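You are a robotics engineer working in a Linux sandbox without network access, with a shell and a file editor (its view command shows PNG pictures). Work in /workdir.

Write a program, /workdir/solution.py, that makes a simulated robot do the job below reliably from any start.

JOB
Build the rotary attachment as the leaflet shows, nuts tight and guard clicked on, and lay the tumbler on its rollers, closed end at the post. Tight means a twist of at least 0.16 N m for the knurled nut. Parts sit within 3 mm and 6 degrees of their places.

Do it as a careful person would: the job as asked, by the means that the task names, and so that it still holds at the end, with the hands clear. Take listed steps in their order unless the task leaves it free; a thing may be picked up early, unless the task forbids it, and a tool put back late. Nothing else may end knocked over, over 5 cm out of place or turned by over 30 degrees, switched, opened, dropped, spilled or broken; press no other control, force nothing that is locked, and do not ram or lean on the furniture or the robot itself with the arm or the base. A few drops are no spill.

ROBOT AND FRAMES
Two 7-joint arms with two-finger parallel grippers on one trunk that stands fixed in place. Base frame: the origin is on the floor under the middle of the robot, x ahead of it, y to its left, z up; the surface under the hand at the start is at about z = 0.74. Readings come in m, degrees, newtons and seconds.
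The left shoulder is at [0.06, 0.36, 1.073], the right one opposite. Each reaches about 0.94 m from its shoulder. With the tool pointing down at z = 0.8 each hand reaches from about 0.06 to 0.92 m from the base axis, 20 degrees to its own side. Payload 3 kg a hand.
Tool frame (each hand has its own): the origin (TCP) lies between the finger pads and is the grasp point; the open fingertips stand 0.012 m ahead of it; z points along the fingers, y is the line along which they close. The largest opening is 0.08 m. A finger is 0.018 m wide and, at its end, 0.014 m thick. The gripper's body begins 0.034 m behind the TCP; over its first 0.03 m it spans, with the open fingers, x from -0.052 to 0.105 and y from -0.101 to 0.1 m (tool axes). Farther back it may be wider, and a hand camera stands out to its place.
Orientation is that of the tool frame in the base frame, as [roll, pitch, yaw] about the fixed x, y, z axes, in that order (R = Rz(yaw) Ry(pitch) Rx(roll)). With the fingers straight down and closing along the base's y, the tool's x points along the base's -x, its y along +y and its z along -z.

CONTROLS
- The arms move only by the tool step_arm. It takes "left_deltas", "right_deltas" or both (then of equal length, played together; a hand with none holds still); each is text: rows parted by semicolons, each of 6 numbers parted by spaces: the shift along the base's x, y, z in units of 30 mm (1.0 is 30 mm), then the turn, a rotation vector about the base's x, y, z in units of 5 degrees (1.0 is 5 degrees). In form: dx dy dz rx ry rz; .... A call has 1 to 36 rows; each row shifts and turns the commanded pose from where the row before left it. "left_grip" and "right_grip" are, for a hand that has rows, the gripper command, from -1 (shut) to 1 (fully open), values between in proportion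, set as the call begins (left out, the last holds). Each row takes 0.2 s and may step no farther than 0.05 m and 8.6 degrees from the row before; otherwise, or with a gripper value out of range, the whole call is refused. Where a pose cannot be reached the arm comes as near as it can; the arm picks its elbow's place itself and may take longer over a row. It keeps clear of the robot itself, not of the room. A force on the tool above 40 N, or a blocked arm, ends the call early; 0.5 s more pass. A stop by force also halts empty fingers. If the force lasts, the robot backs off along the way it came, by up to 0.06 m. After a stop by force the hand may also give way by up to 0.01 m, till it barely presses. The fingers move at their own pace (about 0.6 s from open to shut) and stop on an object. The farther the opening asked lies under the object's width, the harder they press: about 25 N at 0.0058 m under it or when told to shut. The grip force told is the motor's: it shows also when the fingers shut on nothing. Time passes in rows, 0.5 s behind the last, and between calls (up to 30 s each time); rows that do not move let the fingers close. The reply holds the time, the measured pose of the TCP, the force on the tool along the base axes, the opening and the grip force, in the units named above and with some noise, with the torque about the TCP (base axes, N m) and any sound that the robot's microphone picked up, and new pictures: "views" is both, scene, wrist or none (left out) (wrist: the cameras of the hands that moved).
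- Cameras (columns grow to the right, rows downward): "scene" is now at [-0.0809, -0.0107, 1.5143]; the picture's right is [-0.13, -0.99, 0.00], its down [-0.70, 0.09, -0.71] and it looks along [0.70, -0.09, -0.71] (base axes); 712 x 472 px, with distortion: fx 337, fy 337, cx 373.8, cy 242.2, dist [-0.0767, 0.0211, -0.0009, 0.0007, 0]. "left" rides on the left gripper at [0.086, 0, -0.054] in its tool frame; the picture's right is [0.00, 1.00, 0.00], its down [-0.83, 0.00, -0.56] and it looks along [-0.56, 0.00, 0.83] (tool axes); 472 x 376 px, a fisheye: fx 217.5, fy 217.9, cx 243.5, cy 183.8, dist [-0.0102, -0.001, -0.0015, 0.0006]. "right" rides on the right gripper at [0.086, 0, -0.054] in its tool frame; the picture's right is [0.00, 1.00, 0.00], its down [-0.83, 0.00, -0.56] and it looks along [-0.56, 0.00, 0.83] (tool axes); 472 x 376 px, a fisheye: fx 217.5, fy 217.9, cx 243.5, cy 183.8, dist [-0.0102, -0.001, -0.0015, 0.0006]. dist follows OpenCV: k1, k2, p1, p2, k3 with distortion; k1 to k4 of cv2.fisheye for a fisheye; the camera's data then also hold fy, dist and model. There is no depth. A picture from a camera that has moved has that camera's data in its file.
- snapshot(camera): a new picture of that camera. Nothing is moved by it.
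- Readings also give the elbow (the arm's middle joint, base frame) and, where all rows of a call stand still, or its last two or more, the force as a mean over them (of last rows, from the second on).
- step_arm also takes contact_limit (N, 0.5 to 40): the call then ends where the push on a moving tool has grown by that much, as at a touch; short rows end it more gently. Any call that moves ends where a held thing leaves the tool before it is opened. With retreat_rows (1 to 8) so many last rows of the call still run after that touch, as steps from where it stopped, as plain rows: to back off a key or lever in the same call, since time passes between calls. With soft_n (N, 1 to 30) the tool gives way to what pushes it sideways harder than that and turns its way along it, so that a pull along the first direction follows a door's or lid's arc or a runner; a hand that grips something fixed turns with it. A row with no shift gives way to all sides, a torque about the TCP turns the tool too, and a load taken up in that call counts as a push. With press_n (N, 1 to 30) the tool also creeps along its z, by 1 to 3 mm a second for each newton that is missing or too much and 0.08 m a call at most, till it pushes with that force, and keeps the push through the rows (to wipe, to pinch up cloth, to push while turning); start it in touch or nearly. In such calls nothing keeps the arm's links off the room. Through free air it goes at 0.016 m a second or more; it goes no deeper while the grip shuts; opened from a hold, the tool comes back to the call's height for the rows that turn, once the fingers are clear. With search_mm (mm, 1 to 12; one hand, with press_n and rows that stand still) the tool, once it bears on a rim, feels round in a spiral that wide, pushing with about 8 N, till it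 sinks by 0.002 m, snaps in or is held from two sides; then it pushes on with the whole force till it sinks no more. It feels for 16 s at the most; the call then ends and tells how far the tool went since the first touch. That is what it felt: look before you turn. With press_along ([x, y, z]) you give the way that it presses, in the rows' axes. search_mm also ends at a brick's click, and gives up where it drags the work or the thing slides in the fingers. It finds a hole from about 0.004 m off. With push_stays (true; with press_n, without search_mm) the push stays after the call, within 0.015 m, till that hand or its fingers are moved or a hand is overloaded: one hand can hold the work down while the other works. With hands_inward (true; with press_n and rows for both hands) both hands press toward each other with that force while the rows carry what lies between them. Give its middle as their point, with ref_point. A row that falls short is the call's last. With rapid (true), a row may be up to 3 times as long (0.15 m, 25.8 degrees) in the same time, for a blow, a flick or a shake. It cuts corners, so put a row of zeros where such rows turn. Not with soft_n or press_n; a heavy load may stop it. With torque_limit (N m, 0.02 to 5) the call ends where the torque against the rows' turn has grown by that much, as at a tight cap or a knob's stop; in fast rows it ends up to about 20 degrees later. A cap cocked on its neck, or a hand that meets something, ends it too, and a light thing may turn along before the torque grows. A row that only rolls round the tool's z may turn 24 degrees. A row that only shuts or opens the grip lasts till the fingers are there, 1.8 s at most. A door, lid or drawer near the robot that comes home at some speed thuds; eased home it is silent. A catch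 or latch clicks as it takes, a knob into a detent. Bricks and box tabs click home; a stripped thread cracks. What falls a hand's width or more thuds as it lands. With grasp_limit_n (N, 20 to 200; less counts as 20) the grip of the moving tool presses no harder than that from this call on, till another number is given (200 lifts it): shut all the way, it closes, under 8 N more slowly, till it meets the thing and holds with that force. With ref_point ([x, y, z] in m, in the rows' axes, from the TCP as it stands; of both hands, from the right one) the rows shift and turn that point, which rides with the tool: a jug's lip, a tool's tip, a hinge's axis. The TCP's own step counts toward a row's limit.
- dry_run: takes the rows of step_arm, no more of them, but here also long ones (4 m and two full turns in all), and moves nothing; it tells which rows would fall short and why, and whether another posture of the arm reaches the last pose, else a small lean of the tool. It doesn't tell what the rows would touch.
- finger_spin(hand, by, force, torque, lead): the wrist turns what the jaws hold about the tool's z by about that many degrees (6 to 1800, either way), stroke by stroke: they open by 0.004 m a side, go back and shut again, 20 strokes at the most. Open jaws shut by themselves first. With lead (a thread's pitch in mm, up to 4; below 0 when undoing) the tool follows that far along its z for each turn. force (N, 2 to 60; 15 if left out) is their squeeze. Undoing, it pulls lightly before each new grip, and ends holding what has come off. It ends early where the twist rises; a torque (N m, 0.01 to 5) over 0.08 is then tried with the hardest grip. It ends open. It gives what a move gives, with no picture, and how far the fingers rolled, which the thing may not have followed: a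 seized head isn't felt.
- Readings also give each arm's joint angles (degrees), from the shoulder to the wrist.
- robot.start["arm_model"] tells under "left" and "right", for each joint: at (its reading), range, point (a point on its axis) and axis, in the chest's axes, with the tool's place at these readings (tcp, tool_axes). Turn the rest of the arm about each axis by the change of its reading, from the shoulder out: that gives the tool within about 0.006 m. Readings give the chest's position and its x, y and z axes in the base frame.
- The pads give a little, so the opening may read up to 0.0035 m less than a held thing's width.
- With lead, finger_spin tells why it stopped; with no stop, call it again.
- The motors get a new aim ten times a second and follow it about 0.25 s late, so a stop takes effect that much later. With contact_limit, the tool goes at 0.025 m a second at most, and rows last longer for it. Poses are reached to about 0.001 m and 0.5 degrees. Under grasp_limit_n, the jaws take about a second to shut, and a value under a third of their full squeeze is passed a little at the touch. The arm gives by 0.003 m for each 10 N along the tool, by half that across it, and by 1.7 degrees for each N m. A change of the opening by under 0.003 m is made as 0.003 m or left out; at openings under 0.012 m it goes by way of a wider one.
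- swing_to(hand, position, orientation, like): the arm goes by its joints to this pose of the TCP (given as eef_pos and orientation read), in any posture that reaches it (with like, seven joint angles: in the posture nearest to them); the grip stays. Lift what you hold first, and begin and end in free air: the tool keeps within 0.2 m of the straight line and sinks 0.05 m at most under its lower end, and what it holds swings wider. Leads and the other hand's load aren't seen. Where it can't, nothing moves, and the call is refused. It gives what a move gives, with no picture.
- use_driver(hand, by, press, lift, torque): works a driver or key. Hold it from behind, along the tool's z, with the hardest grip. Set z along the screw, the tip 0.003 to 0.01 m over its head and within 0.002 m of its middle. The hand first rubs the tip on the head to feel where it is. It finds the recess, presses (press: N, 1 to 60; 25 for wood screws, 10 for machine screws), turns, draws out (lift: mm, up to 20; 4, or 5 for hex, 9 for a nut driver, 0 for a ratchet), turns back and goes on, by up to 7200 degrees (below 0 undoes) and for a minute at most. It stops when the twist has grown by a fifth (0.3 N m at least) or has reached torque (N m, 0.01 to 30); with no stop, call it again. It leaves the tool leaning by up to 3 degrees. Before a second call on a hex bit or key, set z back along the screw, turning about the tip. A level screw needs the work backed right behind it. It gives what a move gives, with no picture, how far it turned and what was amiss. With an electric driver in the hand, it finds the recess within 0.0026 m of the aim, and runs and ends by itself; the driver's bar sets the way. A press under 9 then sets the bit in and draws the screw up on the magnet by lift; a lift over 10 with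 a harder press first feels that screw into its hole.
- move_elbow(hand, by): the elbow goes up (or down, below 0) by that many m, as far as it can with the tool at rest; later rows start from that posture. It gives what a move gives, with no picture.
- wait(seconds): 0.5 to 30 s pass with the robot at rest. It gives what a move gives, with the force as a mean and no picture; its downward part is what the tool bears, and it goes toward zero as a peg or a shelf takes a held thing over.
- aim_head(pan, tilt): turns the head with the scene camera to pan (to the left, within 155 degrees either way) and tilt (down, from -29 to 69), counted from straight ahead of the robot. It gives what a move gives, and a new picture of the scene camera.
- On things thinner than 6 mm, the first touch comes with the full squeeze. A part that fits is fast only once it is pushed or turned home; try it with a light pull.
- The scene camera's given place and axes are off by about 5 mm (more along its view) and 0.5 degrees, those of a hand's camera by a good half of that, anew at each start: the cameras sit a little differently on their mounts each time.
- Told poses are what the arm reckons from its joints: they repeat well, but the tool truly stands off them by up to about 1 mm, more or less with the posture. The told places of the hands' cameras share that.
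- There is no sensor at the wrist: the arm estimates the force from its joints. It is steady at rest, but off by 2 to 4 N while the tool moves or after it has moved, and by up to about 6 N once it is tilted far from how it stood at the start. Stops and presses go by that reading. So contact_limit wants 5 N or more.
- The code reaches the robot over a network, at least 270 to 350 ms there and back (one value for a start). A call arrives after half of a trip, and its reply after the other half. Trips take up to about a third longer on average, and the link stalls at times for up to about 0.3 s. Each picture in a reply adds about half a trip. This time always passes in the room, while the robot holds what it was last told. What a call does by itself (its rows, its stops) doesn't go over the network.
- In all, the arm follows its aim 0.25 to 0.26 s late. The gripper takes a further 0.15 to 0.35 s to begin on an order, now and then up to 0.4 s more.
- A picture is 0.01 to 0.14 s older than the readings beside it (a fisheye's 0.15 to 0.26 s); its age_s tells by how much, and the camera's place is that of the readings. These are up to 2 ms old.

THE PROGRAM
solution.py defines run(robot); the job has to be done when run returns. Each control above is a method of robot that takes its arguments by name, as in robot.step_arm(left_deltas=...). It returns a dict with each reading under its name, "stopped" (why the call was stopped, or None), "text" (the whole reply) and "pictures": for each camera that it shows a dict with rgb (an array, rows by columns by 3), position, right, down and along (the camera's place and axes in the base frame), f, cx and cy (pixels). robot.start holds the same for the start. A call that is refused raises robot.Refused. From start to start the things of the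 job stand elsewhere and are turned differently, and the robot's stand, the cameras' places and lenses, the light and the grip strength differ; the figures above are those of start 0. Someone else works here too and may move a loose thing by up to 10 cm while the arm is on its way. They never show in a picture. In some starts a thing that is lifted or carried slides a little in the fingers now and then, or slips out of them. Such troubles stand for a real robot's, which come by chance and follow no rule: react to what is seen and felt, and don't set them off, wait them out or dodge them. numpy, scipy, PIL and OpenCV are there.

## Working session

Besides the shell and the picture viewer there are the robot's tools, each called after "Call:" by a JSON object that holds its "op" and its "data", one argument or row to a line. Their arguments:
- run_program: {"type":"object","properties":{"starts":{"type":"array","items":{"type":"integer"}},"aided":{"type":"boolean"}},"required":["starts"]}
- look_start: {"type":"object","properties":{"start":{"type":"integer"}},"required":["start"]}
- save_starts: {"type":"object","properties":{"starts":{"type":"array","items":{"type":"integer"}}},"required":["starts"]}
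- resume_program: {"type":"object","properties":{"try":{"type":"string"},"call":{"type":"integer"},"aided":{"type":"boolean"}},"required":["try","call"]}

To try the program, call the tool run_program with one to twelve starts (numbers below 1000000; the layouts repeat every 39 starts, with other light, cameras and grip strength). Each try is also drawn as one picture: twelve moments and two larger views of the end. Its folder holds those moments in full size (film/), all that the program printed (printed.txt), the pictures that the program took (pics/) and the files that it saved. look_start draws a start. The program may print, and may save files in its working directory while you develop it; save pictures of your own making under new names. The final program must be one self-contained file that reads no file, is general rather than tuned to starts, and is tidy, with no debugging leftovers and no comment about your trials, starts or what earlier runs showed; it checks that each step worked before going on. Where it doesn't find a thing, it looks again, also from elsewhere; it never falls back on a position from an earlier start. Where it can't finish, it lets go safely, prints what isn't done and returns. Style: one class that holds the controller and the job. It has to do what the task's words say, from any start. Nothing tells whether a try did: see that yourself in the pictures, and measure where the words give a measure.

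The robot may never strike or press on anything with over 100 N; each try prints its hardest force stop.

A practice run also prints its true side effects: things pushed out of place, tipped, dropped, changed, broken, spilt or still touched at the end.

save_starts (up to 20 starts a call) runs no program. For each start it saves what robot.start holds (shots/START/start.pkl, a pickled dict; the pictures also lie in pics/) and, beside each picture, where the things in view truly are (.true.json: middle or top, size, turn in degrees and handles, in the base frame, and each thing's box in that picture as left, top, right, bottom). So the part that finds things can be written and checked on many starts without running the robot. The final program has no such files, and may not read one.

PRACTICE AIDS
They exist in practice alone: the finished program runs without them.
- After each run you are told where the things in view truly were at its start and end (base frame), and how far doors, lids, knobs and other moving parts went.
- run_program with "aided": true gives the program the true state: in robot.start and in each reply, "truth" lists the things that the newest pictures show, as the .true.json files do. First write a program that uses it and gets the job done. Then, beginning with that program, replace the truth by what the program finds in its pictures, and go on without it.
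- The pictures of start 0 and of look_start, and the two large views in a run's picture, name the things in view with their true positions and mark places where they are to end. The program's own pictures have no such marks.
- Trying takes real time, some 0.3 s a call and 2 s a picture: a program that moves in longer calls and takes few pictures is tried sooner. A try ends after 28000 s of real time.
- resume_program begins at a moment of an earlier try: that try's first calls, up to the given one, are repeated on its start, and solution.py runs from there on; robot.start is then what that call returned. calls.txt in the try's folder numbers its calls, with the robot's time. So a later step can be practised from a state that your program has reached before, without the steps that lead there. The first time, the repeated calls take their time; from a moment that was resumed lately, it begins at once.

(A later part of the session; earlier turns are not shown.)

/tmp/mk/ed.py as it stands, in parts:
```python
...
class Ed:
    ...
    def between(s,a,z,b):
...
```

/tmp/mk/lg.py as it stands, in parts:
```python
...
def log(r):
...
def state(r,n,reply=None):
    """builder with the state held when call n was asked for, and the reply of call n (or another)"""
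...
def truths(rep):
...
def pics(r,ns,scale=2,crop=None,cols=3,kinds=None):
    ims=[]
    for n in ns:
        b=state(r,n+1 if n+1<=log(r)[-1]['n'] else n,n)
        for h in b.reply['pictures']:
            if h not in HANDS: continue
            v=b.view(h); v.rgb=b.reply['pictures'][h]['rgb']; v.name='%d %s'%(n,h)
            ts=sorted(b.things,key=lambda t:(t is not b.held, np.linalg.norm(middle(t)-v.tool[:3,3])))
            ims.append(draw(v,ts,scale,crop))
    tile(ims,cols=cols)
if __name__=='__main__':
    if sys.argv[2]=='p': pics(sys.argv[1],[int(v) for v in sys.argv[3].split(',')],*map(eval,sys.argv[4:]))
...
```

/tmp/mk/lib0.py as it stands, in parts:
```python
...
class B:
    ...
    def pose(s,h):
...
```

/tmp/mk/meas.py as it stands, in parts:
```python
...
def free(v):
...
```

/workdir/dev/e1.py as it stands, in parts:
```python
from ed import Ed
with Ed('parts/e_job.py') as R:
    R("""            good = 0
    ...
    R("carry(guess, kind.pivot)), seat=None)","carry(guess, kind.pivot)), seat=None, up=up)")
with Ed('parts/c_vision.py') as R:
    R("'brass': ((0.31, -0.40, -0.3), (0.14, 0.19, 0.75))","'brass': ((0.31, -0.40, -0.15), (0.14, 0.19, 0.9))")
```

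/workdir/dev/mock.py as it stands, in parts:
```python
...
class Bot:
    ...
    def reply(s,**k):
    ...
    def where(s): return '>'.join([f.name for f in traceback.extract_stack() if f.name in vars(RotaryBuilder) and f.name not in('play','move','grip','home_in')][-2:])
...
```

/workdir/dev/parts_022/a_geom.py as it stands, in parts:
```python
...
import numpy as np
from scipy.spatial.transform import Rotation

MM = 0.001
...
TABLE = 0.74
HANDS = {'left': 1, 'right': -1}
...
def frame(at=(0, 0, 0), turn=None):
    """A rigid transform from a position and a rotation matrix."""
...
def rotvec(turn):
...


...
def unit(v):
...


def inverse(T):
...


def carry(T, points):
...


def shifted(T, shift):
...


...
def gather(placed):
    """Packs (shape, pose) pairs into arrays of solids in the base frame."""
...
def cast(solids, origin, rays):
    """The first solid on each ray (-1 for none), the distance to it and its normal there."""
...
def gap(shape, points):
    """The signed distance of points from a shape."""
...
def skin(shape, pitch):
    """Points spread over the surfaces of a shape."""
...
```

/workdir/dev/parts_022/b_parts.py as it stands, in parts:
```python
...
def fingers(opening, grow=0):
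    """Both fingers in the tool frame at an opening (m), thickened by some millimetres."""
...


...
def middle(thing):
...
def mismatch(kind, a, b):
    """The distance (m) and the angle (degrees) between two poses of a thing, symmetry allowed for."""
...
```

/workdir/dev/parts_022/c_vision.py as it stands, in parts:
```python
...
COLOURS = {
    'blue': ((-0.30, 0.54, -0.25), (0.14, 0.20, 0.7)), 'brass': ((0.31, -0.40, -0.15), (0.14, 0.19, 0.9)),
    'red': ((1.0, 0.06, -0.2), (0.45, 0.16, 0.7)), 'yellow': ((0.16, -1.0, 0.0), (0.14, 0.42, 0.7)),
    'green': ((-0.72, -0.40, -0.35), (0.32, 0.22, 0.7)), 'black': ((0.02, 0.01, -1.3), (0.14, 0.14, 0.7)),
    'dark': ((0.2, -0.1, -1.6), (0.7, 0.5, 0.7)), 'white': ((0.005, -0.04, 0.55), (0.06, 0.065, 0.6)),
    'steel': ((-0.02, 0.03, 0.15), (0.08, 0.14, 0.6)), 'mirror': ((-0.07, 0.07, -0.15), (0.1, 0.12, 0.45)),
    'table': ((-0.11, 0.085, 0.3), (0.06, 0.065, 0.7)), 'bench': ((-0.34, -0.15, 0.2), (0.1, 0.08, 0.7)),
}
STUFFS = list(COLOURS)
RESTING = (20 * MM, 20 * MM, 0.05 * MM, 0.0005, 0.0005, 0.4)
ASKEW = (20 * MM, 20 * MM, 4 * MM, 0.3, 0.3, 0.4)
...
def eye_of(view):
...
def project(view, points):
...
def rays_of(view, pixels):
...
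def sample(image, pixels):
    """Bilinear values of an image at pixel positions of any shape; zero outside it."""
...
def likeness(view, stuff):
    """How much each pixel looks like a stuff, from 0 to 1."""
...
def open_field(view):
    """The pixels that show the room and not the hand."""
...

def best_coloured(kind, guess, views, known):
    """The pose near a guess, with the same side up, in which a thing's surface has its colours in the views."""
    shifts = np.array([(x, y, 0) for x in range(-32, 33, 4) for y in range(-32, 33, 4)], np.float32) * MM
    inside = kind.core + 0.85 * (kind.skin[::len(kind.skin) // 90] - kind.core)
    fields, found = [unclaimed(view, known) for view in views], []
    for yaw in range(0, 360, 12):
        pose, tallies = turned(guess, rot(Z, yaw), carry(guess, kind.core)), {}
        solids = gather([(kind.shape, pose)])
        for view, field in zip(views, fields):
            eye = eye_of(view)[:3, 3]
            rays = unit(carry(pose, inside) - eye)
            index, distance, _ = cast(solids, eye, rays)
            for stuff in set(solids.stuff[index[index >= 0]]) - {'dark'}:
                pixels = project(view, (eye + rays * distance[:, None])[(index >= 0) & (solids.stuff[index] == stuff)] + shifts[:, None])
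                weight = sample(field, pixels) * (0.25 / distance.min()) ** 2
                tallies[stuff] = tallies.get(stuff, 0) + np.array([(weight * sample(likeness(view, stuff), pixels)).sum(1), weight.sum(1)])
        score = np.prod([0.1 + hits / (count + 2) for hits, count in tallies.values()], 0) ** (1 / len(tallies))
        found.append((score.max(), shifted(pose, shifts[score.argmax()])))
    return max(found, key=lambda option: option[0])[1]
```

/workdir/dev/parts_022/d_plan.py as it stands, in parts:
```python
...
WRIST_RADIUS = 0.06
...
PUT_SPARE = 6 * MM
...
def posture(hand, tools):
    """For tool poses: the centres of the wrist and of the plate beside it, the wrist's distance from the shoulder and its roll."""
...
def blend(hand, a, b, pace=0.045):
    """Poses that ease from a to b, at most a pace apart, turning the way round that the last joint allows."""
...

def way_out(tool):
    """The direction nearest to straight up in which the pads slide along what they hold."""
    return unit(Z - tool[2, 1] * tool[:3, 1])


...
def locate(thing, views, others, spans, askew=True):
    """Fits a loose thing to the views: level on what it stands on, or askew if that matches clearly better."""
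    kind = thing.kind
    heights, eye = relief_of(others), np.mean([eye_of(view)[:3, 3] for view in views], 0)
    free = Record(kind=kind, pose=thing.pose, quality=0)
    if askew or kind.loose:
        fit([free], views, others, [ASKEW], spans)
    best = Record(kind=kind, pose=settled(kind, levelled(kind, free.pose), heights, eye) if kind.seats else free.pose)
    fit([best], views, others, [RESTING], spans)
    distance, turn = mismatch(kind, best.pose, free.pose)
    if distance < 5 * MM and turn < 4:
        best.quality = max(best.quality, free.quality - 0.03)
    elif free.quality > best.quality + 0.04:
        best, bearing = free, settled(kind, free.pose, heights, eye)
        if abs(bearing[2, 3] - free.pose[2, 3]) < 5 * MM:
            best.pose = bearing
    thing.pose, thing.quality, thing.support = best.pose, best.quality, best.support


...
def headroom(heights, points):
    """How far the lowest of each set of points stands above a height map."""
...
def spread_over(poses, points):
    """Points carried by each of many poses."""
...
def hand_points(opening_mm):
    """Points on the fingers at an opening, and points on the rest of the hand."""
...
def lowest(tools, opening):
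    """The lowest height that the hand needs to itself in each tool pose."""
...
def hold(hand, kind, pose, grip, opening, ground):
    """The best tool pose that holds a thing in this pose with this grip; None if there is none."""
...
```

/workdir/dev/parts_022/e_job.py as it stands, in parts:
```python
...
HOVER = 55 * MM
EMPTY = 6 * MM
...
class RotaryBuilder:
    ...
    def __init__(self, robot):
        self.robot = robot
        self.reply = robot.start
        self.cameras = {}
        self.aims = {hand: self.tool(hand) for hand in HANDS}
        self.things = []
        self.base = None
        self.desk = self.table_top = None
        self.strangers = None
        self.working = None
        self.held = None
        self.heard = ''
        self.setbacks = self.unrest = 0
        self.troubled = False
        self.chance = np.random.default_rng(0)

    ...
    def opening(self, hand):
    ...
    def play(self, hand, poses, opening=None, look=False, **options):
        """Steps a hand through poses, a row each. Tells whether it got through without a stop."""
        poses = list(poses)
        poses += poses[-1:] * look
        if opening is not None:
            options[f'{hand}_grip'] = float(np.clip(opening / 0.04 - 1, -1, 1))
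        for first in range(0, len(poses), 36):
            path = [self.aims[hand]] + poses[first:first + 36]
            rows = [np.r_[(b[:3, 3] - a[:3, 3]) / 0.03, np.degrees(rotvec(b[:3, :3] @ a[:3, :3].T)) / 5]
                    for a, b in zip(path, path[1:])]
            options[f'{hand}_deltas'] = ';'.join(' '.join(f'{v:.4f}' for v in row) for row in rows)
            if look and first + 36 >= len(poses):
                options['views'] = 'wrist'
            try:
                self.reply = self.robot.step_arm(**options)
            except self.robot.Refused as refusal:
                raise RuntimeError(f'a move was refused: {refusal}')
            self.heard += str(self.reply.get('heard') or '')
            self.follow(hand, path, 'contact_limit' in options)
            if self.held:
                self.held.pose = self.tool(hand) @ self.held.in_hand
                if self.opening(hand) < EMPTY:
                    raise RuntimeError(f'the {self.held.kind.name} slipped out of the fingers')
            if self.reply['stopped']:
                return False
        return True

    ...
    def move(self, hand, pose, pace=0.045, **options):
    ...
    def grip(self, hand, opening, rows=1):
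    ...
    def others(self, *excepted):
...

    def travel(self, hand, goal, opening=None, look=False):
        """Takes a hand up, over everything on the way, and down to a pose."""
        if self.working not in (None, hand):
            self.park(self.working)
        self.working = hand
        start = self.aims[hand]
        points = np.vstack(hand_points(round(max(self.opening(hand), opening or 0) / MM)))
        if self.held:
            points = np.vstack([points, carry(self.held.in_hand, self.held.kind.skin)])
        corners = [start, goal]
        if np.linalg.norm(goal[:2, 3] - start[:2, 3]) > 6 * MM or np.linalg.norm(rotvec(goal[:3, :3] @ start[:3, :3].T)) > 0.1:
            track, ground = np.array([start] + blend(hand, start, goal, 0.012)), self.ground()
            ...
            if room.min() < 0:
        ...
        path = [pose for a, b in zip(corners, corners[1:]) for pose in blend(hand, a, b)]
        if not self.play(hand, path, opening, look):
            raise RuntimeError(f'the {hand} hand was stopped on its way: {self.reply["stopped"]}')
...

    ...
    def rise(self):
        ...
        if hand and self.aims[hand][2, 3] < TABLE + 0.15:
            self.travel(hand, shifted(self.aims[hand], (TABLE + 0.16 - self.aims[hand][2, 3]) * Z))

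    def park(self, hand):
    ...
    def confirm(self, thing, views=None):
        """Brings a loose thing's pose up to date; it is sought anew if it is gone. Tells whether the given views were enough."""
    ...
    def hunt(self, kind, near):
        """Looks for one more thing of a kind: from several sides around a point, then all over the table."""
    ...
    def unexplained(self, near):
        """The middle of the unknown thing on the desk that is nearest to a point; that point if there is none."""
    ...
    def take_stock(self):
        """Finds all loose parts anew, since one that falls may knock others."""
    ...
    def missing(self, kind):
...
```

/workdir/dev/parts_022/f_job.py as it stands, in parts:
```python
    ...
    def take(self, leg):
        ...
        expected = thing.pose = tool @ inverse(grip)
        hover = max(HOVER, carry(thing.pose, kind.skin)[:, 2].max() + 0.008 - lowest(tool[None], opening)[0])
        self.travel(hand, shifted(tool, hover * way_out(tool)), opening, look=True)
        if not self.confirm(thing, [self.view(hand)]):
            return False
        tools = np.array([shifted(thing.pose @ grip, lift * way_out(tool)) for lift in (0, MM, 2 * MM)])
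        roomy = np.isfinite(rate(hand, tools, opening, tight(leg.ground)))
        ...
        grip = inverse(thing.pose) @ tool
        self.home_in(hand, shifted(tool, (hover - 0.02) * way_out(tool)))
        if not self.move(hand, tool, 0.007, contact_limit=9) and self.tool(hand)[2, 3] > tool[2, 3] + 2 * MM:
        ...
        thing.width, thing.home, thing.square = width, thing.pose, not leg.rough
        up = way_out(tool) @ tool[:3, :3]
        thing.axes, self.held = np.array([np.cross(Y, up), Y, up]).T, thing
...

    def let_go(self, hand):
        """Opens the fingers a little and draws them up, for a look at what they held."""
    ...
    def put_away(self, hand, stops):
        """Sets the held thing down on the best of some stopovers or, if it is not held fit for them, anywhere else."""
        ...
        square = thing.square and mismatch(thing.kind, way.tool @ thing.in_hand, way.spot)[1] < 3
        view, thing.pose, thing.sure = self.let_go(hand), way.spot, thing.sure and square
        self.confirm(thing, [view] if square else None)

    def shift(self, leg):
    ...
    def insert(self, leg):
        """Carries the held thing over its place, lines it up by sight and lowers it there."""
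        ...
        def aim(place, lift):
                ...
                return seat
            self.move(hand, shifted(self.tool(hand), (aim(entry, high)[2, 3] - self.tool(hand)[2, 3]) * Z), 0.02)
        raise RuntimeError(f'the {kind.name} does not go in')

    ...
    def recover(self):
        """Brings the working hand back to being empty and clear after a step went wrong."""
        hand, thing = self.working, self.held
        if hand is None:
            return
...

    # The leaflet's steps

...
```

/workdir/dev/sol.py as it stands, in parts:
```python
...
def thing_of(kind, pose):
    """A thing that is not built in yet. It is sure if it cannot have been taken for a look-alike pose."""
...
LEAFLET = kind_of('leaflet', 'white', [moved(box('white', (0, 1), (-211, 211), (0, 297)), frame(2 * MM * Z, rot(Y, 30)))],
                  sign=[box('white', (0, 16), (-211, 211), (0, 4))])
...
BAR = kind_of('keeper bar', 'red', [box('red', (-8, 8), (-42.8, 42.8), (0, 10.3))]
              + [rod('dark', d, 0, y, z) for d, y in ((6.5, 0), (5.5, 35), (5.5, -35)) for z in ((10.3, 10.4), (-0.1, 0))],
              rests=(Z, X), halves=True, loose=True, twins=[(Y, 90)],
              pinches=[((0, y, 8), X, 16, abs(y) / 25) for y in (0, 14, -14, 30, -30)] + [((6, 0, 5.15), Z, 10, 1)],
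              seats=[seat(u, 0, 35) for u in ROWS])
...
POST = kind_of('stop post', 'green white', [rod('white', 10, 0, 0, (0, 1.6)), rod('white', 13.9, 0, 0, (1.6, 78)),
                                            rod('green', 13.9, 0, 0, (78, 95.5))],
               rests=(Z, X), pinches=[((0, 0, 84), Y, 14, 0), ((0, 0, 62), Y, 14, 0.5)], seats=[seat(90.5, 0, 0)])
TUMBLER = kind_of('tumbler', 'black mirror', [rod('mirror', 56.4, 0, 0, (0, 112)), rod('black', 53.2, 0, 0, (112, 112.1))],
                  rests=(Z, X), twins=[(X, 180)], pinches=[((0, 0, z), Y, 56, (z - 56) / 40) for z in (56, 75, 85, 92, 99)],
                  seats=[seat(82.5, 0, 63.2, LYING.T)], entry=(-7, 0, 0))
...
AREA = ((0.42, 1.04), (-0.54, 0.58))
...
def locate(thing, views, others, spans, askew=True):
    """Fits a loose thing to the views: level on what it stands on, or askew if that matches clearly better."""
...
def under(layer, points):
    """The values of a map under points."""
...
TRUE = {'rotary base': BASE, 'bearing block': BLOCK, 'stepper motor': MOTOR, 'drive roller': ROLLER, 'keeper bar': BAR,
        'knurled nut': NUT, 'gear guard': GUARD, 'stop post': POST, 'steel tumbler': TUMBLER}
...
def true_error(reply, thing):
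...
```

```bash
cd /workdir && python3 - <<'E'
import sys; sys.path.insert(0,'dev')
from ed import Ed
with Ed('parts/d_plan.py') as R:
    R('''def way_out(tool):
    """The direction nearest to straight up in which the pads slide along what they hold."""
    return unit(Z - tool[2, 1] * tool[:3, 1])
''','''def upward(tool):
    """The direction nearest to straight up in which the pads slide along what they hold."""
    return unit(Z - tool[2, 1] * tool[:3, 1])


def way_out(tool, opening, thing):
    """The steepest direction in which the open fingers get off a thing without catching on it."""
    tips = carry(tool, hand_points(round(opening / MM))[0])
    ways = [unit((1 - back) * upward(tool) - back * tool[:3, 2]) for back in (0, 0.4, 0.7, 1, 1.3)]
    swept = [carry(inverse(thing.pose), tips + np.arange(4, 60, 4)[:, None, None] * MM * way) for way in ways]
    rooms = np.minimum([gap(thing.kind.shape, points).min() for points in swept], 2 * MM)
    return ways[np.argmax(rooms > rooms.max() - MM)]


def arch(needs):
    """Heights for the rows of a move that are nowhere under the needs; they rise late and sink early."""
    rows = np.arange(len(needs))
    heights = (needs - 15 * MM * np.maximum(0, np.abs(rows[:, None] - rows) - 2)).max(1)
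    return np.minimum(np.maximum.accumulate(heights), np.maximum.accumulate(heights[::-1])[::-1])


def lifted(pose, height):
    return shifted(pose, (height - pose[2, 3]) * Z)
''')
    R('''    distance, turn = mismatch(kind, best.pose, free.pose)
    if distance < 5 * MM and turn < 4:
''','''    distance, turn = mismatch(kind, best.pose, free.pose)
    if distance < (5 if len(views) > 1 else 12) * MM and turn < 4:
''')
    R('''        if abs(bearing[2, 3] - free.pose[2, 3]) < 5 * MM:
''','''        if free.pose[2, 3] < bearing[2, 3] + 5 * MM:
''')
with Ed('parts/e_job.py') as R:
    R('''        self.held = None
        self.heard''','''        self.held = self.dropped = None
        self.heard''')
    R('''                if self.opening(hand) < EMPTY:
                    raise RuntimeError(f'the {self.held.kind.name} slipped out of the fingers')
''','''                if self.opening(hand) < EMPTY or 'left the tool' in (self.reply['stopped'] or ''):
                    self.held, self.dropped = None, self.held
                    raise RuntimeError(f'the {self.dropped.kind.name} slipped out of the fingers')
''')
    R.between('''    def travel(self, hand, goal''','''        if not self.play(hand, path, opening, look):''','''    def path_to(self, hand, goal, opening):
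        """Rows that lead up, over everything on the way, and down to a pose.

        A load is carried gently and low, so that a fall does little harm, yet high enough for it to fall clear of the fingers.
        """
        start, load = self.aims[hand], self.held
        if np.linalg.norm(goal[:2, 3] - start[:2, 3]) < 6 * MM and np.linalg.norm(rotvec(goal[:3, :3] @ start[:3, :3].T)) < 0.1:
            return blend(hand, start, goal)
        track, ground = np.array([start] + blend(hand, start, goal, 0.024 if load else 0.012)), self.ground()
        tips, body = hand_points(round(opening / MM))
        points = np.vstack([tips, body] + ([carry(load.in_hand, load.kind.skin)] if load else []))
        room = np.minimum(headroom(ground.clear, spread_over(track, points)) - 15 * MM,
                          headroom(ground.far, posture(hand, track)[0]) - WRIST_RADIUS)
        if load:
            tall = np.ptp(spread_over(track @ load.in_hand, load.kind.skin)[..., 2], axis=1)
            needs = track[:, 2, 3] - np.minimum(room, lowest(track, opening) - TABLE - tall - 5 * MM)
            needs[[0, -1]] = np.maximum(needs[[0, -1]], track[[0, -1], 2, 3])
            rows = list(map(lifted, track, arch(needs)))
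            return blend(hand, start, rows[0], 0.03) + rows[1:] + blend(hand, rows[-1], goal, 0.03)
        level = (track[:, 2, 3] - room).max() if room.min() < 0 else 0
        corners = [start, *(lifted(pose, level) for pose in (start, goal) if pose[2, 3] < level), goal]
        return [pose for a, b in zip(corners, corners[1:]) for pose in blend(hand, a, b)]

    def travel(self, hand, goal, opening=None, look=False):
        """Takes a hand to a pose, after the other one has made way."""
        if self.working not in (None, hand):
            self.park(self.working)
        self.working = hand
        path = self.path_to(hand, goal, max(self.opening(hand), opening or 0))
''')
    R('''self.travel(hand, shifted(self.aims[hand], (TABLE + 0.16 - self.aims[hand][2, 3]) * Z))''','''self.travel(hand, lifted(self.aims[hand], TABLE + 0.16))''')
with Ed('parts/f_job.py') as R:
    R('''        hover = max(HOVER, carry(thing.pose, kind.skin)[:, 2].max() + 0.008 - lowest(tool[None], opening)[0])
        self.travel(hand, shifted(tool, hover * way_out(tool)), opening, look=True)
''','''        way = way_out(tool, opening, thing)
        hover = max(HOVER, carry(thing.pose, kind.skin)[:, 2].max() + 0.008 - lowest(tool[None], opening)[0])
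        self.travel(hand, shifted(tool, hover * way), opening, look=True)
''')
    R('lift * way_out(tool)) for lift','lift * way) for lift')
    R('(hover - 0.02) * way_out(tool)))','(hover - 0.02) * way))')
    R('up = way_out(tool) @ tool[:3, :3]','up = upward(tool) @ tool[:3, :3]')
    R('''        self.held = None
        self.grip(hand, min(self.opening(hand) + PUT_SPARE + 0.5 * MM, 0.08))
        tool = self.aims[hand]
        if not self.move(hand, shifted(tool, HOVER * way_out(tool)), 0.025, look=True):
''','''        thing, self.held = self.held, None
        self.grip(hand, min(self.opening(hand) + PUT_SPARE + 0.5 * MM, 0.08))
        tool = self.aims[hand]
        way = way_out(tool, self.opening(hand), thing) if thing else upward(tool)
        if not self.move(hand, shifted(tool, HOVER * way), 0.025, look=True):
''')
    R('''        view, thing.pose, thing.sure = self.let_go(hand), way.spot, thing.sure and square
        self.confirm(thing, [view] if square else None)
''','''        thing.pose, thing.sure = way.spot, thing.sure and square
        view = self.let_go(hand)
        self.confirm(thing, [view] if square else None)
''')
    R('''            self.move(hand, shifted(self.tool(hand), (aim(entry, high)[2, 3] - self.tool(hand)[2, 3]) * Z), 0.02)''','''            self.move(hand, lifted(self.tool(hand), aim(entry, high)[2, 3]), 0.02)''')
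    R('''            start = self.aims[hand]
            self.move(hand, shifted(start, (height - start[2, 3]) * Z), 0.007, contact_limit=7)
''','''            self.move(hand, lifted(self.aims[hand], height), 0.007, contact_limit=7)
''')
    R.between('''        hand, thing = self.working, self.held
        if hand is None:''','''    # The leaflet's steps''','''        hand, fallen = self.working, self.dropped
        if self.held:
            self.put_away(hand, [([self.held.home], np.array([53]))])
        elif hand:
            self.let_go(hand)
        if fallen:
            self.things, self.dropped = self.others(fallen), None
            self.take_stock()
            if self.missing(fallen.kind):
                self.hunt(fallen.kind, self.unexplained(middle(fallen)))

''')
E
sed -n 1,30p dev/ed.py; ./build.sh; sh dev/tr.sh 022_start144 60 75 | cut -c1-150; sh dev/tr.sh 022_start144 185 260 | cut -c1-150 | head -20;  sh dev/tr.sh 022_start131 300 900 | grep '\*' | cut -c1-150 | head; python3 dev/lg.py 022_start144 61 85 | grep -c wrist
```

```text
# tiny edit helper:  with Ed('parts/x.py') as R: R(old,new)
class Ed:
    def __init__(s,p): s.p='/workdir/'+p; s.t=open(s.p).read()
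    def __enter__(s): return s
    def __call__(s,a,b,n=1):
        assert s.t.count(a)==n,(s.t.count(a),a); s.t=s.t.replace(a,b)
    def between(s,a,z,b):
        i=s.t.index(a); j=s.t.index(z,i+1) if z else len(s.t); s.t=s.t[:i]+b+s.t[j:]
    def __exit__(s,e,*_):
        if e is None: open(s.p,'w').write(s.t)
 60 209.0 * the tumbler slipped out of the fingers
 70 244.8 base(True moved [0. 0.1] 0.06) base q0.66 [801 -18 778] err [-0.6 0.5 1.6] yaw -94.8/-95.0 t 0.1/0
 70 244.8 see8(True moved 2.3 1) roller q0.68 [731 -360 763] err [-1.1 -0.7 -0.1] yaw -87.5/-90.0 t 90.0/90
 70 244.8 see8(True moved 1.2 1) roller q0.63 [731 -301 763] err [-0.9 -1. -0.1] yaw -88.8/-91.0 t 90.0/90
 70 244.8 see8(True moved 1.3 0) motor q0.65 [907 282 763] err [-1.6 1. 0.1] yaw 115.1/114.0 t 0.0/0
 70 244.8 see8(True moved 0.5 0) guard q0.63 [686 -234 767] err [-0.2 -1.3 0. ] yaw 112.8/-67.0 t 0.0/0
 70 244.8 see8(True moved 0.7 0) bar q0.78 [644 92 758] err [-1.4 0.7 0.1] yaw 92.6/-88.0 t 0.0/0
 70 244.8 see8(True moved 0.8 0) bar q0.74 [642 38 758] err [-1.5 0.5 0.1] yaw 93.1/-87.0 t 0.0/0
 70 244.8 see8(True moved 0.2 0) post q0.70 [644 -110 793] err [-1. -0.2 -0.2] yaw -0.2/0.0 t 0.0/0
 70 244.8 see8(True moved 0.5 0) block q0.62 [677 -162 758] err [-0.7 -0.2 0.6] yaw -86.2/94.0 t 0.0/0
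 70 244.8 see8(True moved 0.7 1) block q0.63 [782 270 758] err [-2.4 0.6 0.6] yaw 46.5/47.0 t 0.0/0
 70 244.8 see8(True moved 0.9 0) nut q0.81 [579 -4 748] err [-1.7 -0.2 0.6] yaw -0.1/-92.0 t 0.0/0
 70 244.8 see8(True moved 1.0 0) nut q0.71 [678 -13 753] err [-1.3 0.2 0.6] yaw -0.4/-29.0 t 0.0/0
 185 602.2 STOP stopped in row 11 (right hand): the held thing left the tool; the commanded pose is now the measured one
 185 605.4 * the bar slipped out of the fingers
 197 644.8 base(True moved [0.8 0.4] 0.14) base q0.59 [802 -19 778] err [-0.4 0.5 2.1] yaw -94.6/-95.0 t 0.0/0
 197 644.8 see8(True moved 1.3 0) guard q0.69 [685 -234 767] err [-0.6 -0.6 0. ] yaw 112.7/-67.0 t 0.0/0
 197 644.8 see8(True moved 0.5 0) post q0.71 [644 -110 793] err [-1.1 0. -0.2] yaw -0.2/0.0 t 0.0/0
 197 644.8 see8(True moved 0.9 0) nut q0.82 [579 -4 748] err [-1.7 -0.3 0.6] yaw -0.1/-92.0 t 0.0/0
 197 644.8 see8(True moved 0.9 0) nut q0.70 [678 -13 753] err [-1.2 0.1 0.6] yaw -0.1/-29.0 t 0.0/0
 213 719.8 * no bar was found
 235 798.2 * no bar was found
 255 873.6 * no bar was found
 348 919.4 * the guard is held up 3 mm above its place
 351 926.8 * the guard is held up 3 mm above its place
 370 985.9 * the post is held up 18 mm above its place
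 373 993.7 * the post is held up 18 mm above its place
 380 1018.9 * the post does not sit in its place
 382 1028.5 * the post is not where it was; looking for it
 395 1082.0 * no post was found
 421 1153.5 * no post was found
 445 1223.5 * no post was found
 467 1290.1 * no post was found
17
```

```bash
cd /workdir/dev && cat > x1.py <<'E'
# crops around the true place of a thing in the views of calls a..z:  x1.py RUN a z name [half] [step]
from lg import *
def views_of(r,a,z):
    out=[]
    for e in log(r):
        if a<=e['n']<=z and e['reply']['pictures']:
            b=state(r,e['n'],e['n'])
            for h in b.reply['pictures']:
                if h in HANDS:
                    v=b.view(h); v.rgb=b.reply['pictures'][h]['rgb']; v.n=e['n']; v.truth=truths(b.reply); v.stack=e['stack']; out.append(v)
    return out
if __name__=='__main__':
    r,a,z,name=sys.argv[1],int(sys.argv[2]),int(sys.argv[3]),sys.argv[4]; half=int(sys.argv[5]) if len(sys.argv)>5 else 50
    V=views_of(r,a,z); T=[t for v in V for t in v.truth if name in t['name']]; t=T[int(sys.argv[6]) if len(sys.argv)>6 else -1]; print({k:t[k] for k in ('name','centre','yaw','tilt')})
    ims=[]
    for v in V:
        p=project(v,np.array(t['centre'])); 
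        if sample(v.field,p)>.5:
            im=cv2.getRectSubPix(np.ascontiguousarray(v.rgb),(2*half,2*half),tuple(map(float,p))); im=cv2.resize(im,(240,240),interpolation=cv2.INTER_CUBIC)[::-1,::-1].copy(); cv2.putText(im,str(v.n),(3,14),0,.5,(255,0,255),1); ims.append(im)
    ims=ims[:15]; ims+=[ims[0]*0]*(-len(ims)%5)
    cv2.imwrite('m.png',np.vstack([np.hstack(ims[i:i+5]) for i in range(0,len(ims),5)])[...,::-1])
E
python3 x1.py 022_start144 61 90 tumbler 70 && cp m.png m1.png; python3 x1.py 022_start131 380 392 post 50 && cp m.png m2.png;  python3 - <<'E'
import cv2,numpy as np
a=cv2.imread('/workdir/dev/m1.png');b=cv2.imread('/workdir/dev/m2.png');cv2.imwrite('/workdir/dev/m.png',np.vstack([a[:480],b[:240]]))
E
```

```text
{'name': 'steel tumbler', 'centre': [0.869, -0.248, 0.768], 'yaw': 14.0, 'tilt': 90}
{'name': 'stop post', 'centre': [0.765, 0.071, 0.797], 'yaw': 57.0, 'tilt': 37}
```

View /workdir/dev/m.png

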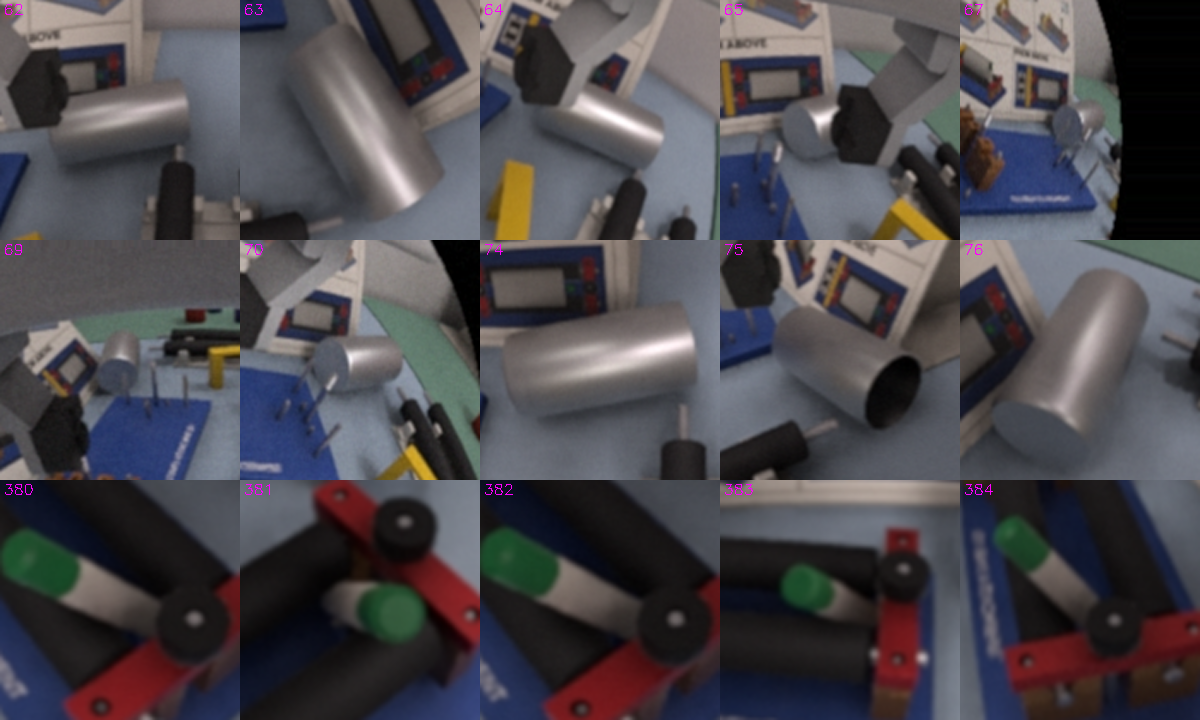

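```bash
cd /workdir && python3 - <<'E'
import sys; sys.path.insert(0,'dev')
from ed import Ed
with Ed('parts/c_vision.py') as R:
    R('''def best_coloured(kind, guess, views, known):''','''def surprise(view, known, stuffs, table_top):
    """Two pictures: the distance to the known scene, and for each stuff and for any of them, whether it is there (1) or not (-1).

    Where the known scene has that colour itself, or may have any, the pixel tells nothing (0).
    """
    eye, solids = eye_of(view)[:3, 3], gather([(thing.kind.shape, thing.pose) for thing in known])
    pixels = 2.0 * np.moveaxis(np.indices(view.field[::2, ::2].shape)[::-1], 0, -1)
    rays = rays_of(view, pixels)
    index, distance, _ = (layer.reshape(rays.shape[:2] + layer.shape[1:]) for layer in cast(solids, eye, rays.reshape(-1, 3)))
    floor = eye + rays * ((eye[2] - TABLE) / np.maximum(-rays[..., 2:], 1e-3))
    shown = np.where(index >= 0, solids.stuff[index], 'table')
    expected = np.max([(shown == stuff) * likeness(view, stuff)[::2, ::2] for stuff in np.unique(shown)], 0)
    printed = np.array([thing.kind is LEAFLET for thing in known])[solids.owner[index]]
    expected[np.where(index >= 0, printed, ~under(table_top, floor))] = 1
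    likes = [np.max([likeness(view, name) for name in LOOKS.get(stuff, [stuff])], 0) for stuff in stuffs]
    distance, expected = (cv2.resize(np.float32(layer), view.field.shape[::-1], interpolation=cv2.INTER_NEAREST) for layer in (distance, expected))
    return distance, np.stack([like * (2 - expected) - 1 for like in (*likes, np.max(likes, 0))], -1)


def tumbled(kind, views, known, area, table_top, chance):
    """Yields likely poses of a thing that lies any old how: those in which it best fills the space that has its colours."""
    bulk = [solid for solid in kind.shape if solid.half.min() > 0.5 * MM]
    stuffs, cell = sorted({solid.stuff for solid in bulk}), 4 * MM
    grid = np.stack(np.meshgrid(*(np.arange(*span, cell) for span in (*area, (TABLE - 2 * MM, TABLE + 0.13))), indexing='ij'), -1)
    votes, weights = np.zeros(grid.shape[:3] + (len(stuffs) + 1,), np.float32), np.full(grid.shape[:3], 0.7, np.float32)
    for view in views:
        depth, signs = surprise(view, known, stuffs, table_top)
        pixels, distance = project(view, grid), np.linalg.norm(grid - eye_of(view)[:3, 3], axis=-1)
        weight = sample(open_field(view), pixels) * (distance < sample(depth, pixels)) * np.minimum(2, (0.25 / distance) ** 2)
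        votes += weight[..., None] * sample(signs, pixels)
        weights += weight
    votes /= weights[..., None]
    votes[~under(table_top, grid)] = votes[:, :, 0] = -1
    pieces = [skin([Record(**{**vars(solid), 'half': solid.half - np.minimum(0.3 * solid.half, 3 * MM)})], 3 * MM) for solid in bulk]
    some = chance.choice(sum(map(len, pieces)), 90)
    points = np.vstack(pieces)[some] - kind.middle
    layers = np.repeat([stuffs.index(solid.stuff) for solid in bulk], list(map(len, pieces)))[some]
    telling = np.mean([votes[..., -1], votes[..., stuffs.index(kind.stuffs[0]) if kind.stuffs[0] in stuffs and kind is not TUMBLER else -1]], 0)
    seeds = ndimage.gaussian_filter(np.maximum(telling, 0), np.clip(kind.radius / 0.02, 1, 2))
    while seeds.max() > 0.08:
        turns = Rotation.random(5000, chance).as_matrix()
        places = grid.reshape(-1, 3)[seeds.argmax()] - np.einsum('nij,nj->ni', turns, chance.choice(points, len(turns)))
        for wobble in np.geomspace(1, 0.1, 9):
            cells = np.clip(np.round((points @ turns.transpose(0, 2, 1) + places[:, None] - grid[0, 0, 0]) / cell), 0, np.array(seeds.shape) - 1)
            cells = tuple(np.moveaxis(cells.astype(int), -1, 0))
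            best = np.argsort(-(votes[cells + (layers,)] + votes[cells + (-1,)]).sum(1))[:40].repeat(40)
            pose = frame(places[best[0]] - turns[best[0]] @ kind.middle, turns[best[0]])
            steps = wobble * chance.normal(size=(len(best), 6)) * chance.random((len(best), 1))
            turns, places = Rotation.from_rotvec(0.5 * steps[:, :3]).as_matrix() @ turns[best], places[best] + 0.012 * steps[:, 3:]
        yield pose
        near = np.linalg.norm(grid - grid.reshape(-1, 3)[seeds.argmax()], axis=-1) < 2 * kind.radius + 0.012
        seeds[near] *= (gap(bulk, carry(inverse(pose), grid[near])) > 0.012) & (seeds[near] < seeds.max())


def best_coloured(kind, guess, views, known):''')
    R('''STUFFS = list(COLOURS)
''','''LOOKS = {'mirror': ('mirror', 'steel', 'white')}
''')
with Ed('parts/a_geom.py') as R:
    R('''from scipy.spatial''','''from scipy import ndimage
from scipy.spatial''')
E
grep -n STUFFS parts/*.py dev/*.py | head -3; ./build.sh; cd dev; cat > y1.py <<'E'
# any-pose search on the views after each slip / given ranges
from x1 import *
import sol,time
def case(r,a,z,kind,show=True):
    V=[v for v in views_of(r,a,z)]; b=state(r,z,z); TT=[t for v in V for t in v.truth if sol.TRUE.get(t['name']) is kind]
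    known=[t for t in b.things]
    t0=time.process_time(); out=[]
    for g in itertools.islice(tumbled(kind,V,known,AREA,b.table_top,np.random.default_rng(0)),3):
        t=thing_of(kind,g); e0=sol.true_error({'truth':TT[-len(kind.seats):]},t)
        locate(t,V,known,(10,6,4),True); locate(t,V,known,(4,2.5,1.5),True)
        print(r[4:],a,z,len(V),kind.name,e0,'->','q%.2f'%t.quality,sol.true_error({'truth':TT[-len(kind.seats):]},t),'%.1fs'%(time.process_time()-t0))
if __name__=='__main__':
    case('022_start144',62,70,TUMBLER); case('022_start144',74,76,TUMBLER); case('022_start144',187,197,BAR); case('022_start131',383,386,POST)
E
OMP_NUM_THREADS=1 python3 y1.py
```

```text
dev/sol.py:348:STUFFS = list(COLOURS)
start144 62 70 8 tumbler err [-8.  -7.  10.7] yaw 66.8/14.0 tilt 107.4/90 -> q0.63 err [ 1.2 -1.9  0.2] yaw 14.0/14.0 tilt 90.0/90 1.9s
start144 62 70 8 tumbler err [-108.   600.1   19.3] yaw -66.8/14.0 tilt 111.4/90 -> q0.18 err [-97.9 633.3   0.2] yaw -80.2/14.0 tilt 90.0/90 2.1s
start144 62 70 8 tumbler err [-94.6 608.2  18. ] yaw 169.7/14.0 tilt 50.8/90 -> q0.21 err [-89.5 645.3   0.2] yaw 114.3/14.0 tilt 90.0/90 2.3s
start144 74 76 3 tumbler err [-15.8  13.3  22.4] yaw -64.3/14.0 tilt 132.7/90 -> q0.34 err [-23.9   5.2  29.3] yaw -67.0/14.0 tilt 129.4/90 0.8s
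start144 74 76 3 tumbler err [-14.9  11.   18.1] yaw -56.8/14.0 tilt 121.8/90 -> q0.33 err [-22.    6.4  26.7] yaw -56.0/14.0 tilt 124.2/90 1.0s
start144 74 76 3 tumbler err [-15.6   7.4  21.4] yaw -64.0/14.0 tilt 129.9/90 -> q0.32 err [-22.4   2.3  28.2] yaw -67.5/14.0 tilt 127.2/90 1.2s
start144 187 197 9 keeper bar err [  62.7 -513.6   18.4] yaw -179.6/-95.0 tilt 155.3/51 -> q0.22 err [ 120.3 -652.6  -31.8] yaw -146.8/-95.0 tilt 180.0/51 1.8s
start144 187 197 9 keeper bar err [  56.2 -470.5   23.2] yaw 10.8/-95.0 tilt 42.6/51 -> q0.42 err [  56.7 -467.6   23. ] yaw -2.5/-95.0 tilt 50.1/51 1.9s
start144 187 197 9 keeper bar err [-3.6 -1.2  1.5] yaw 102.4/-95.0 tilt 55.0/51 -> q0.58 err [-2.2 -1.5  1.9] yaw 111.6/-95.0 tilt 58.5/51 2.3s
start131 383 386 4 stop post err [-11.   -3.9  -9.8] yaw -57.6/57.0 tilt 23.7/37 -> q0.43 err [-13.6   0.4  18.4] yaw -51.4/57.0 tilt 38.5/37 1.0s
start131 383 386 4 stop post err [ 38.8  55.1 -21.2] yaw 1.3/57.0 tilt 111.7/37 -> q0.09 err [17.7 43.5 -0.9] yaw -9.0/57.0 tilt 90.0/37 1.2s
```

```bash
cd /workdir && python3 - <<'E'
import sys; sys.path.insert(0,'dev')
from ed import Ed
with Ed('parts/d_plan.py') as R:
    R('''        if free.pose[2, 3] < bearing[2, 3] + 5 * MM:
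''','''        if abs(bearing[2, 3] - free.pose[2, 3]) < 5 * MM or carry(free.pose, kind.skin)[:, 2].min() < TABLE:
''')
E
./build.sh; cd dev; cat > y2.py <<'E'
from x1 import *
import sol
def ev(r,a,z,kind,name,half):
    V=views_of(r,a,z); b=state(r,z,z); t=[t for v in V for t in v.truth if name in t['name']][-1]
    stuffs=sorted({s.stuff for s in kind.shape if s.half.min()>.5*MM}); ims=[]
    for v in V[:3]:
        d,s=surprise(v,b.things,stuffs,b.table_top); p=tuple(map(float,project(v,np.array(t['centre']))))
        for im in (v.rgb,np.uint8(np.repeat(127+127*s[...,-1:],3,2))): ims.append(cv2.resize(cv2.getRectSubPix(np.ascontiguousarray(im),(2*half,2*half),p),(200,200))[::-1,::-1])
    return np.hstack(ims)
cv2.imwrite('m.png',np.vstack([ev('022_start144',74,76,TUMBLER,'tumbler',90),ev('022_start131',383,386,POST,'post',60)])[...,::-1])
E
python3 y2.py
```

```text
(no output)
```

View /workdir/dev/m.png

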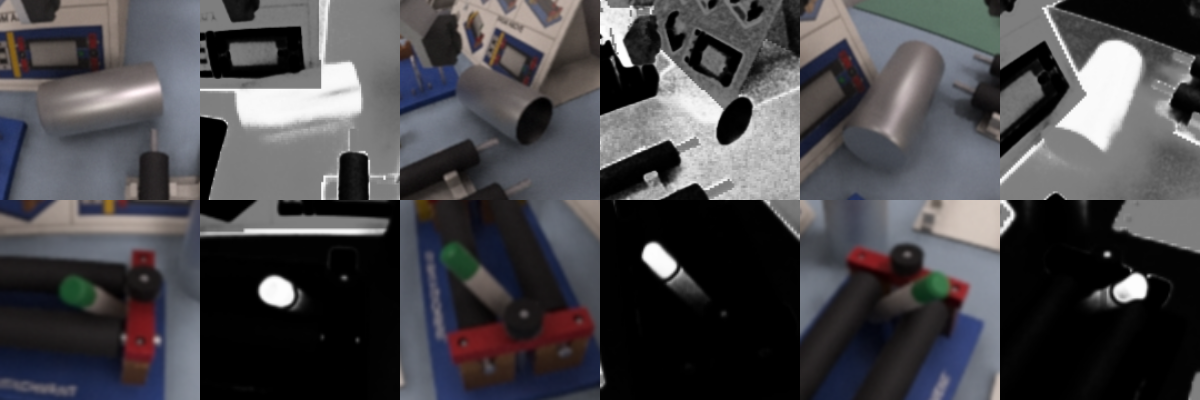

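```bash
cd /workdir && python3 - <<'E'
import sys; sys.path.insert(0,'dev')
from ed import Ed
with Ed('parts/c_vision.py') as R:
    R('''LOOKS = {'mirror': ('mirror', 'steel', 'white')}
''','''LOOKS = {'mirror': ('white', 'shaded'), 'white': ('white', 'shaded')}
''')
    R('''    'table': ((-0.11''','''    'shaded': ((0.06, -0.06, -0.3), (0.075, 0.085, 0.5)),
    'table': ((-0.11''')
    R('''np.stack([like * (2 - expected) - 1 for like in (*likes, np.max(likes, 0))], -1)''','''np.stack([2 * like / (like + expected + 0.15) - 1 for like in (*likes, np.max(likes, 0))], -1)''')
    R('''stuffs, cell = sorted({solid.stuff for solid in bulk}), 4 * MM''','''stuffs, cell = sorted({solid.stuff for solid in kind.shape} - {'dark'}), 4 * MM''')
    R('''stuffs.index(kind.stuffs[0]) if kind.stuffs[0] in stuffs and kind is not TUMBLER else -1]''','''stuffs.index('mirror' if kind is TUMBLER else kind.stuffs[0])]''')
E
./build.sh; cd dev; OMP_NUM_THREADS=1 python3 y1.py; cat v22.py | head -30
```

```text
start144 62 70 8 tumbler err [-157.1  611.5   41.8] yaw -99.7/14.0 tilt 138.0/90 -> q0.27 err [-155.8  623.1   33.7] yaw -98.5/14.0 tilt 143.0/90 1.9s
start144 62 70 8 tumbler err [-153.2  629.2   42.7] yaw -54.5/14.0 tilt 142.7/90 -> q0.17 err [-154.1  663.4   28. ] yaw -53.0/14.0 tilt 180.0/90 2.1s
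start144 62 70 8 tumbler err [-145.6  608.    26.2] yaw 3.9/14.0 tilt 138.7/90 -> q0.16 err [-153.9  594.3   28. ] yaw 5.4/14.0 tilt 180.0/90 2.3s
start144 74 76 3 tumbler err [ 2.3 -4.5 10.2] yaw 63.6/14.0 tilt 70.6/90 -> q0.53 err [ 0.3 -0.   0.2] yaw 13.0/14.0 tilt 90.0/90 0.8s
start144 74 76 3 tumbler err [131.1  19.5   1.5] yaw -48.3/14.0 tilt 83.4/90 -> q0.21 err [116.4  34.4   0.1] yaw -30.7/14.0 tilt 90.0/90 1.0s
start144 74 76 3 tumbler err [ 1.9 -6.5 10.9] yaw 67.2/14.0 tilt 70.1/90 -> q0.53 err [ 0.3 -0.   0.2] yaw 13.0/14.0 tilt 90.0/90 1.2s
start144 187 197 9 keeper bar err [  44.4 -445.4   30.6] yaw 161.4/-95.0 tilt 106.3/51 -> q0.34 err [  45.6 -448.6   33.1] yaw 144.6/-95.0 tilt 102.2/51 1.9s
start144 187 197 9 keeper bar err [  41.2 -439.5   34.9] yaw 177.8/-95.0 tilt 62.1/51 -> q0.36 err [  42.8 -443.1   34.6] yaw 166.0/-95.0 tilt 67.1/51 2.0s
start144 187 197 9 keeper bar err [  44.4 -444.4   30.9] yaw 168.8/-95.0 tilt 110.7/51 -> q0.35 err [  45.5 -447.2   32.6] yaw 150.5/-95.0 tilt 104.5/51 2.2s
start131 383 386 4 stop post err [ 1.3  0.6 -1.7] yaw 167.0/57.0 tilt 38.6/37 -> q0.62 err [ 0.4 -0.8 -1.1] yaw 164.9/57.0 tilt 38.2/37 1.2s
from v20 import *
for r in RUNS[int(sys.argv[1])::2]:
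    t0=time.time(); b=cached(r); T=true_things(int(r.split('start')[1])); bad=[]
    for t in b.things:
        if t.kind.seats:
            d,a=min((mismatch(t.kind,t.pose,u.pose) for u in T if u.kind is t.kind),key=lambda e:e[0])
            if d>.004 or a>8 or t.quality<.55: bad.append('%s q%.2f %.0fmm %.0f'%(t.kind.name,t.quality,d*1000,a))
    print(r,'%.0fs'%(time.time()-t0),'missing',[k.name for k in ORDER if b.missing(k)],bad,flush=True)
```

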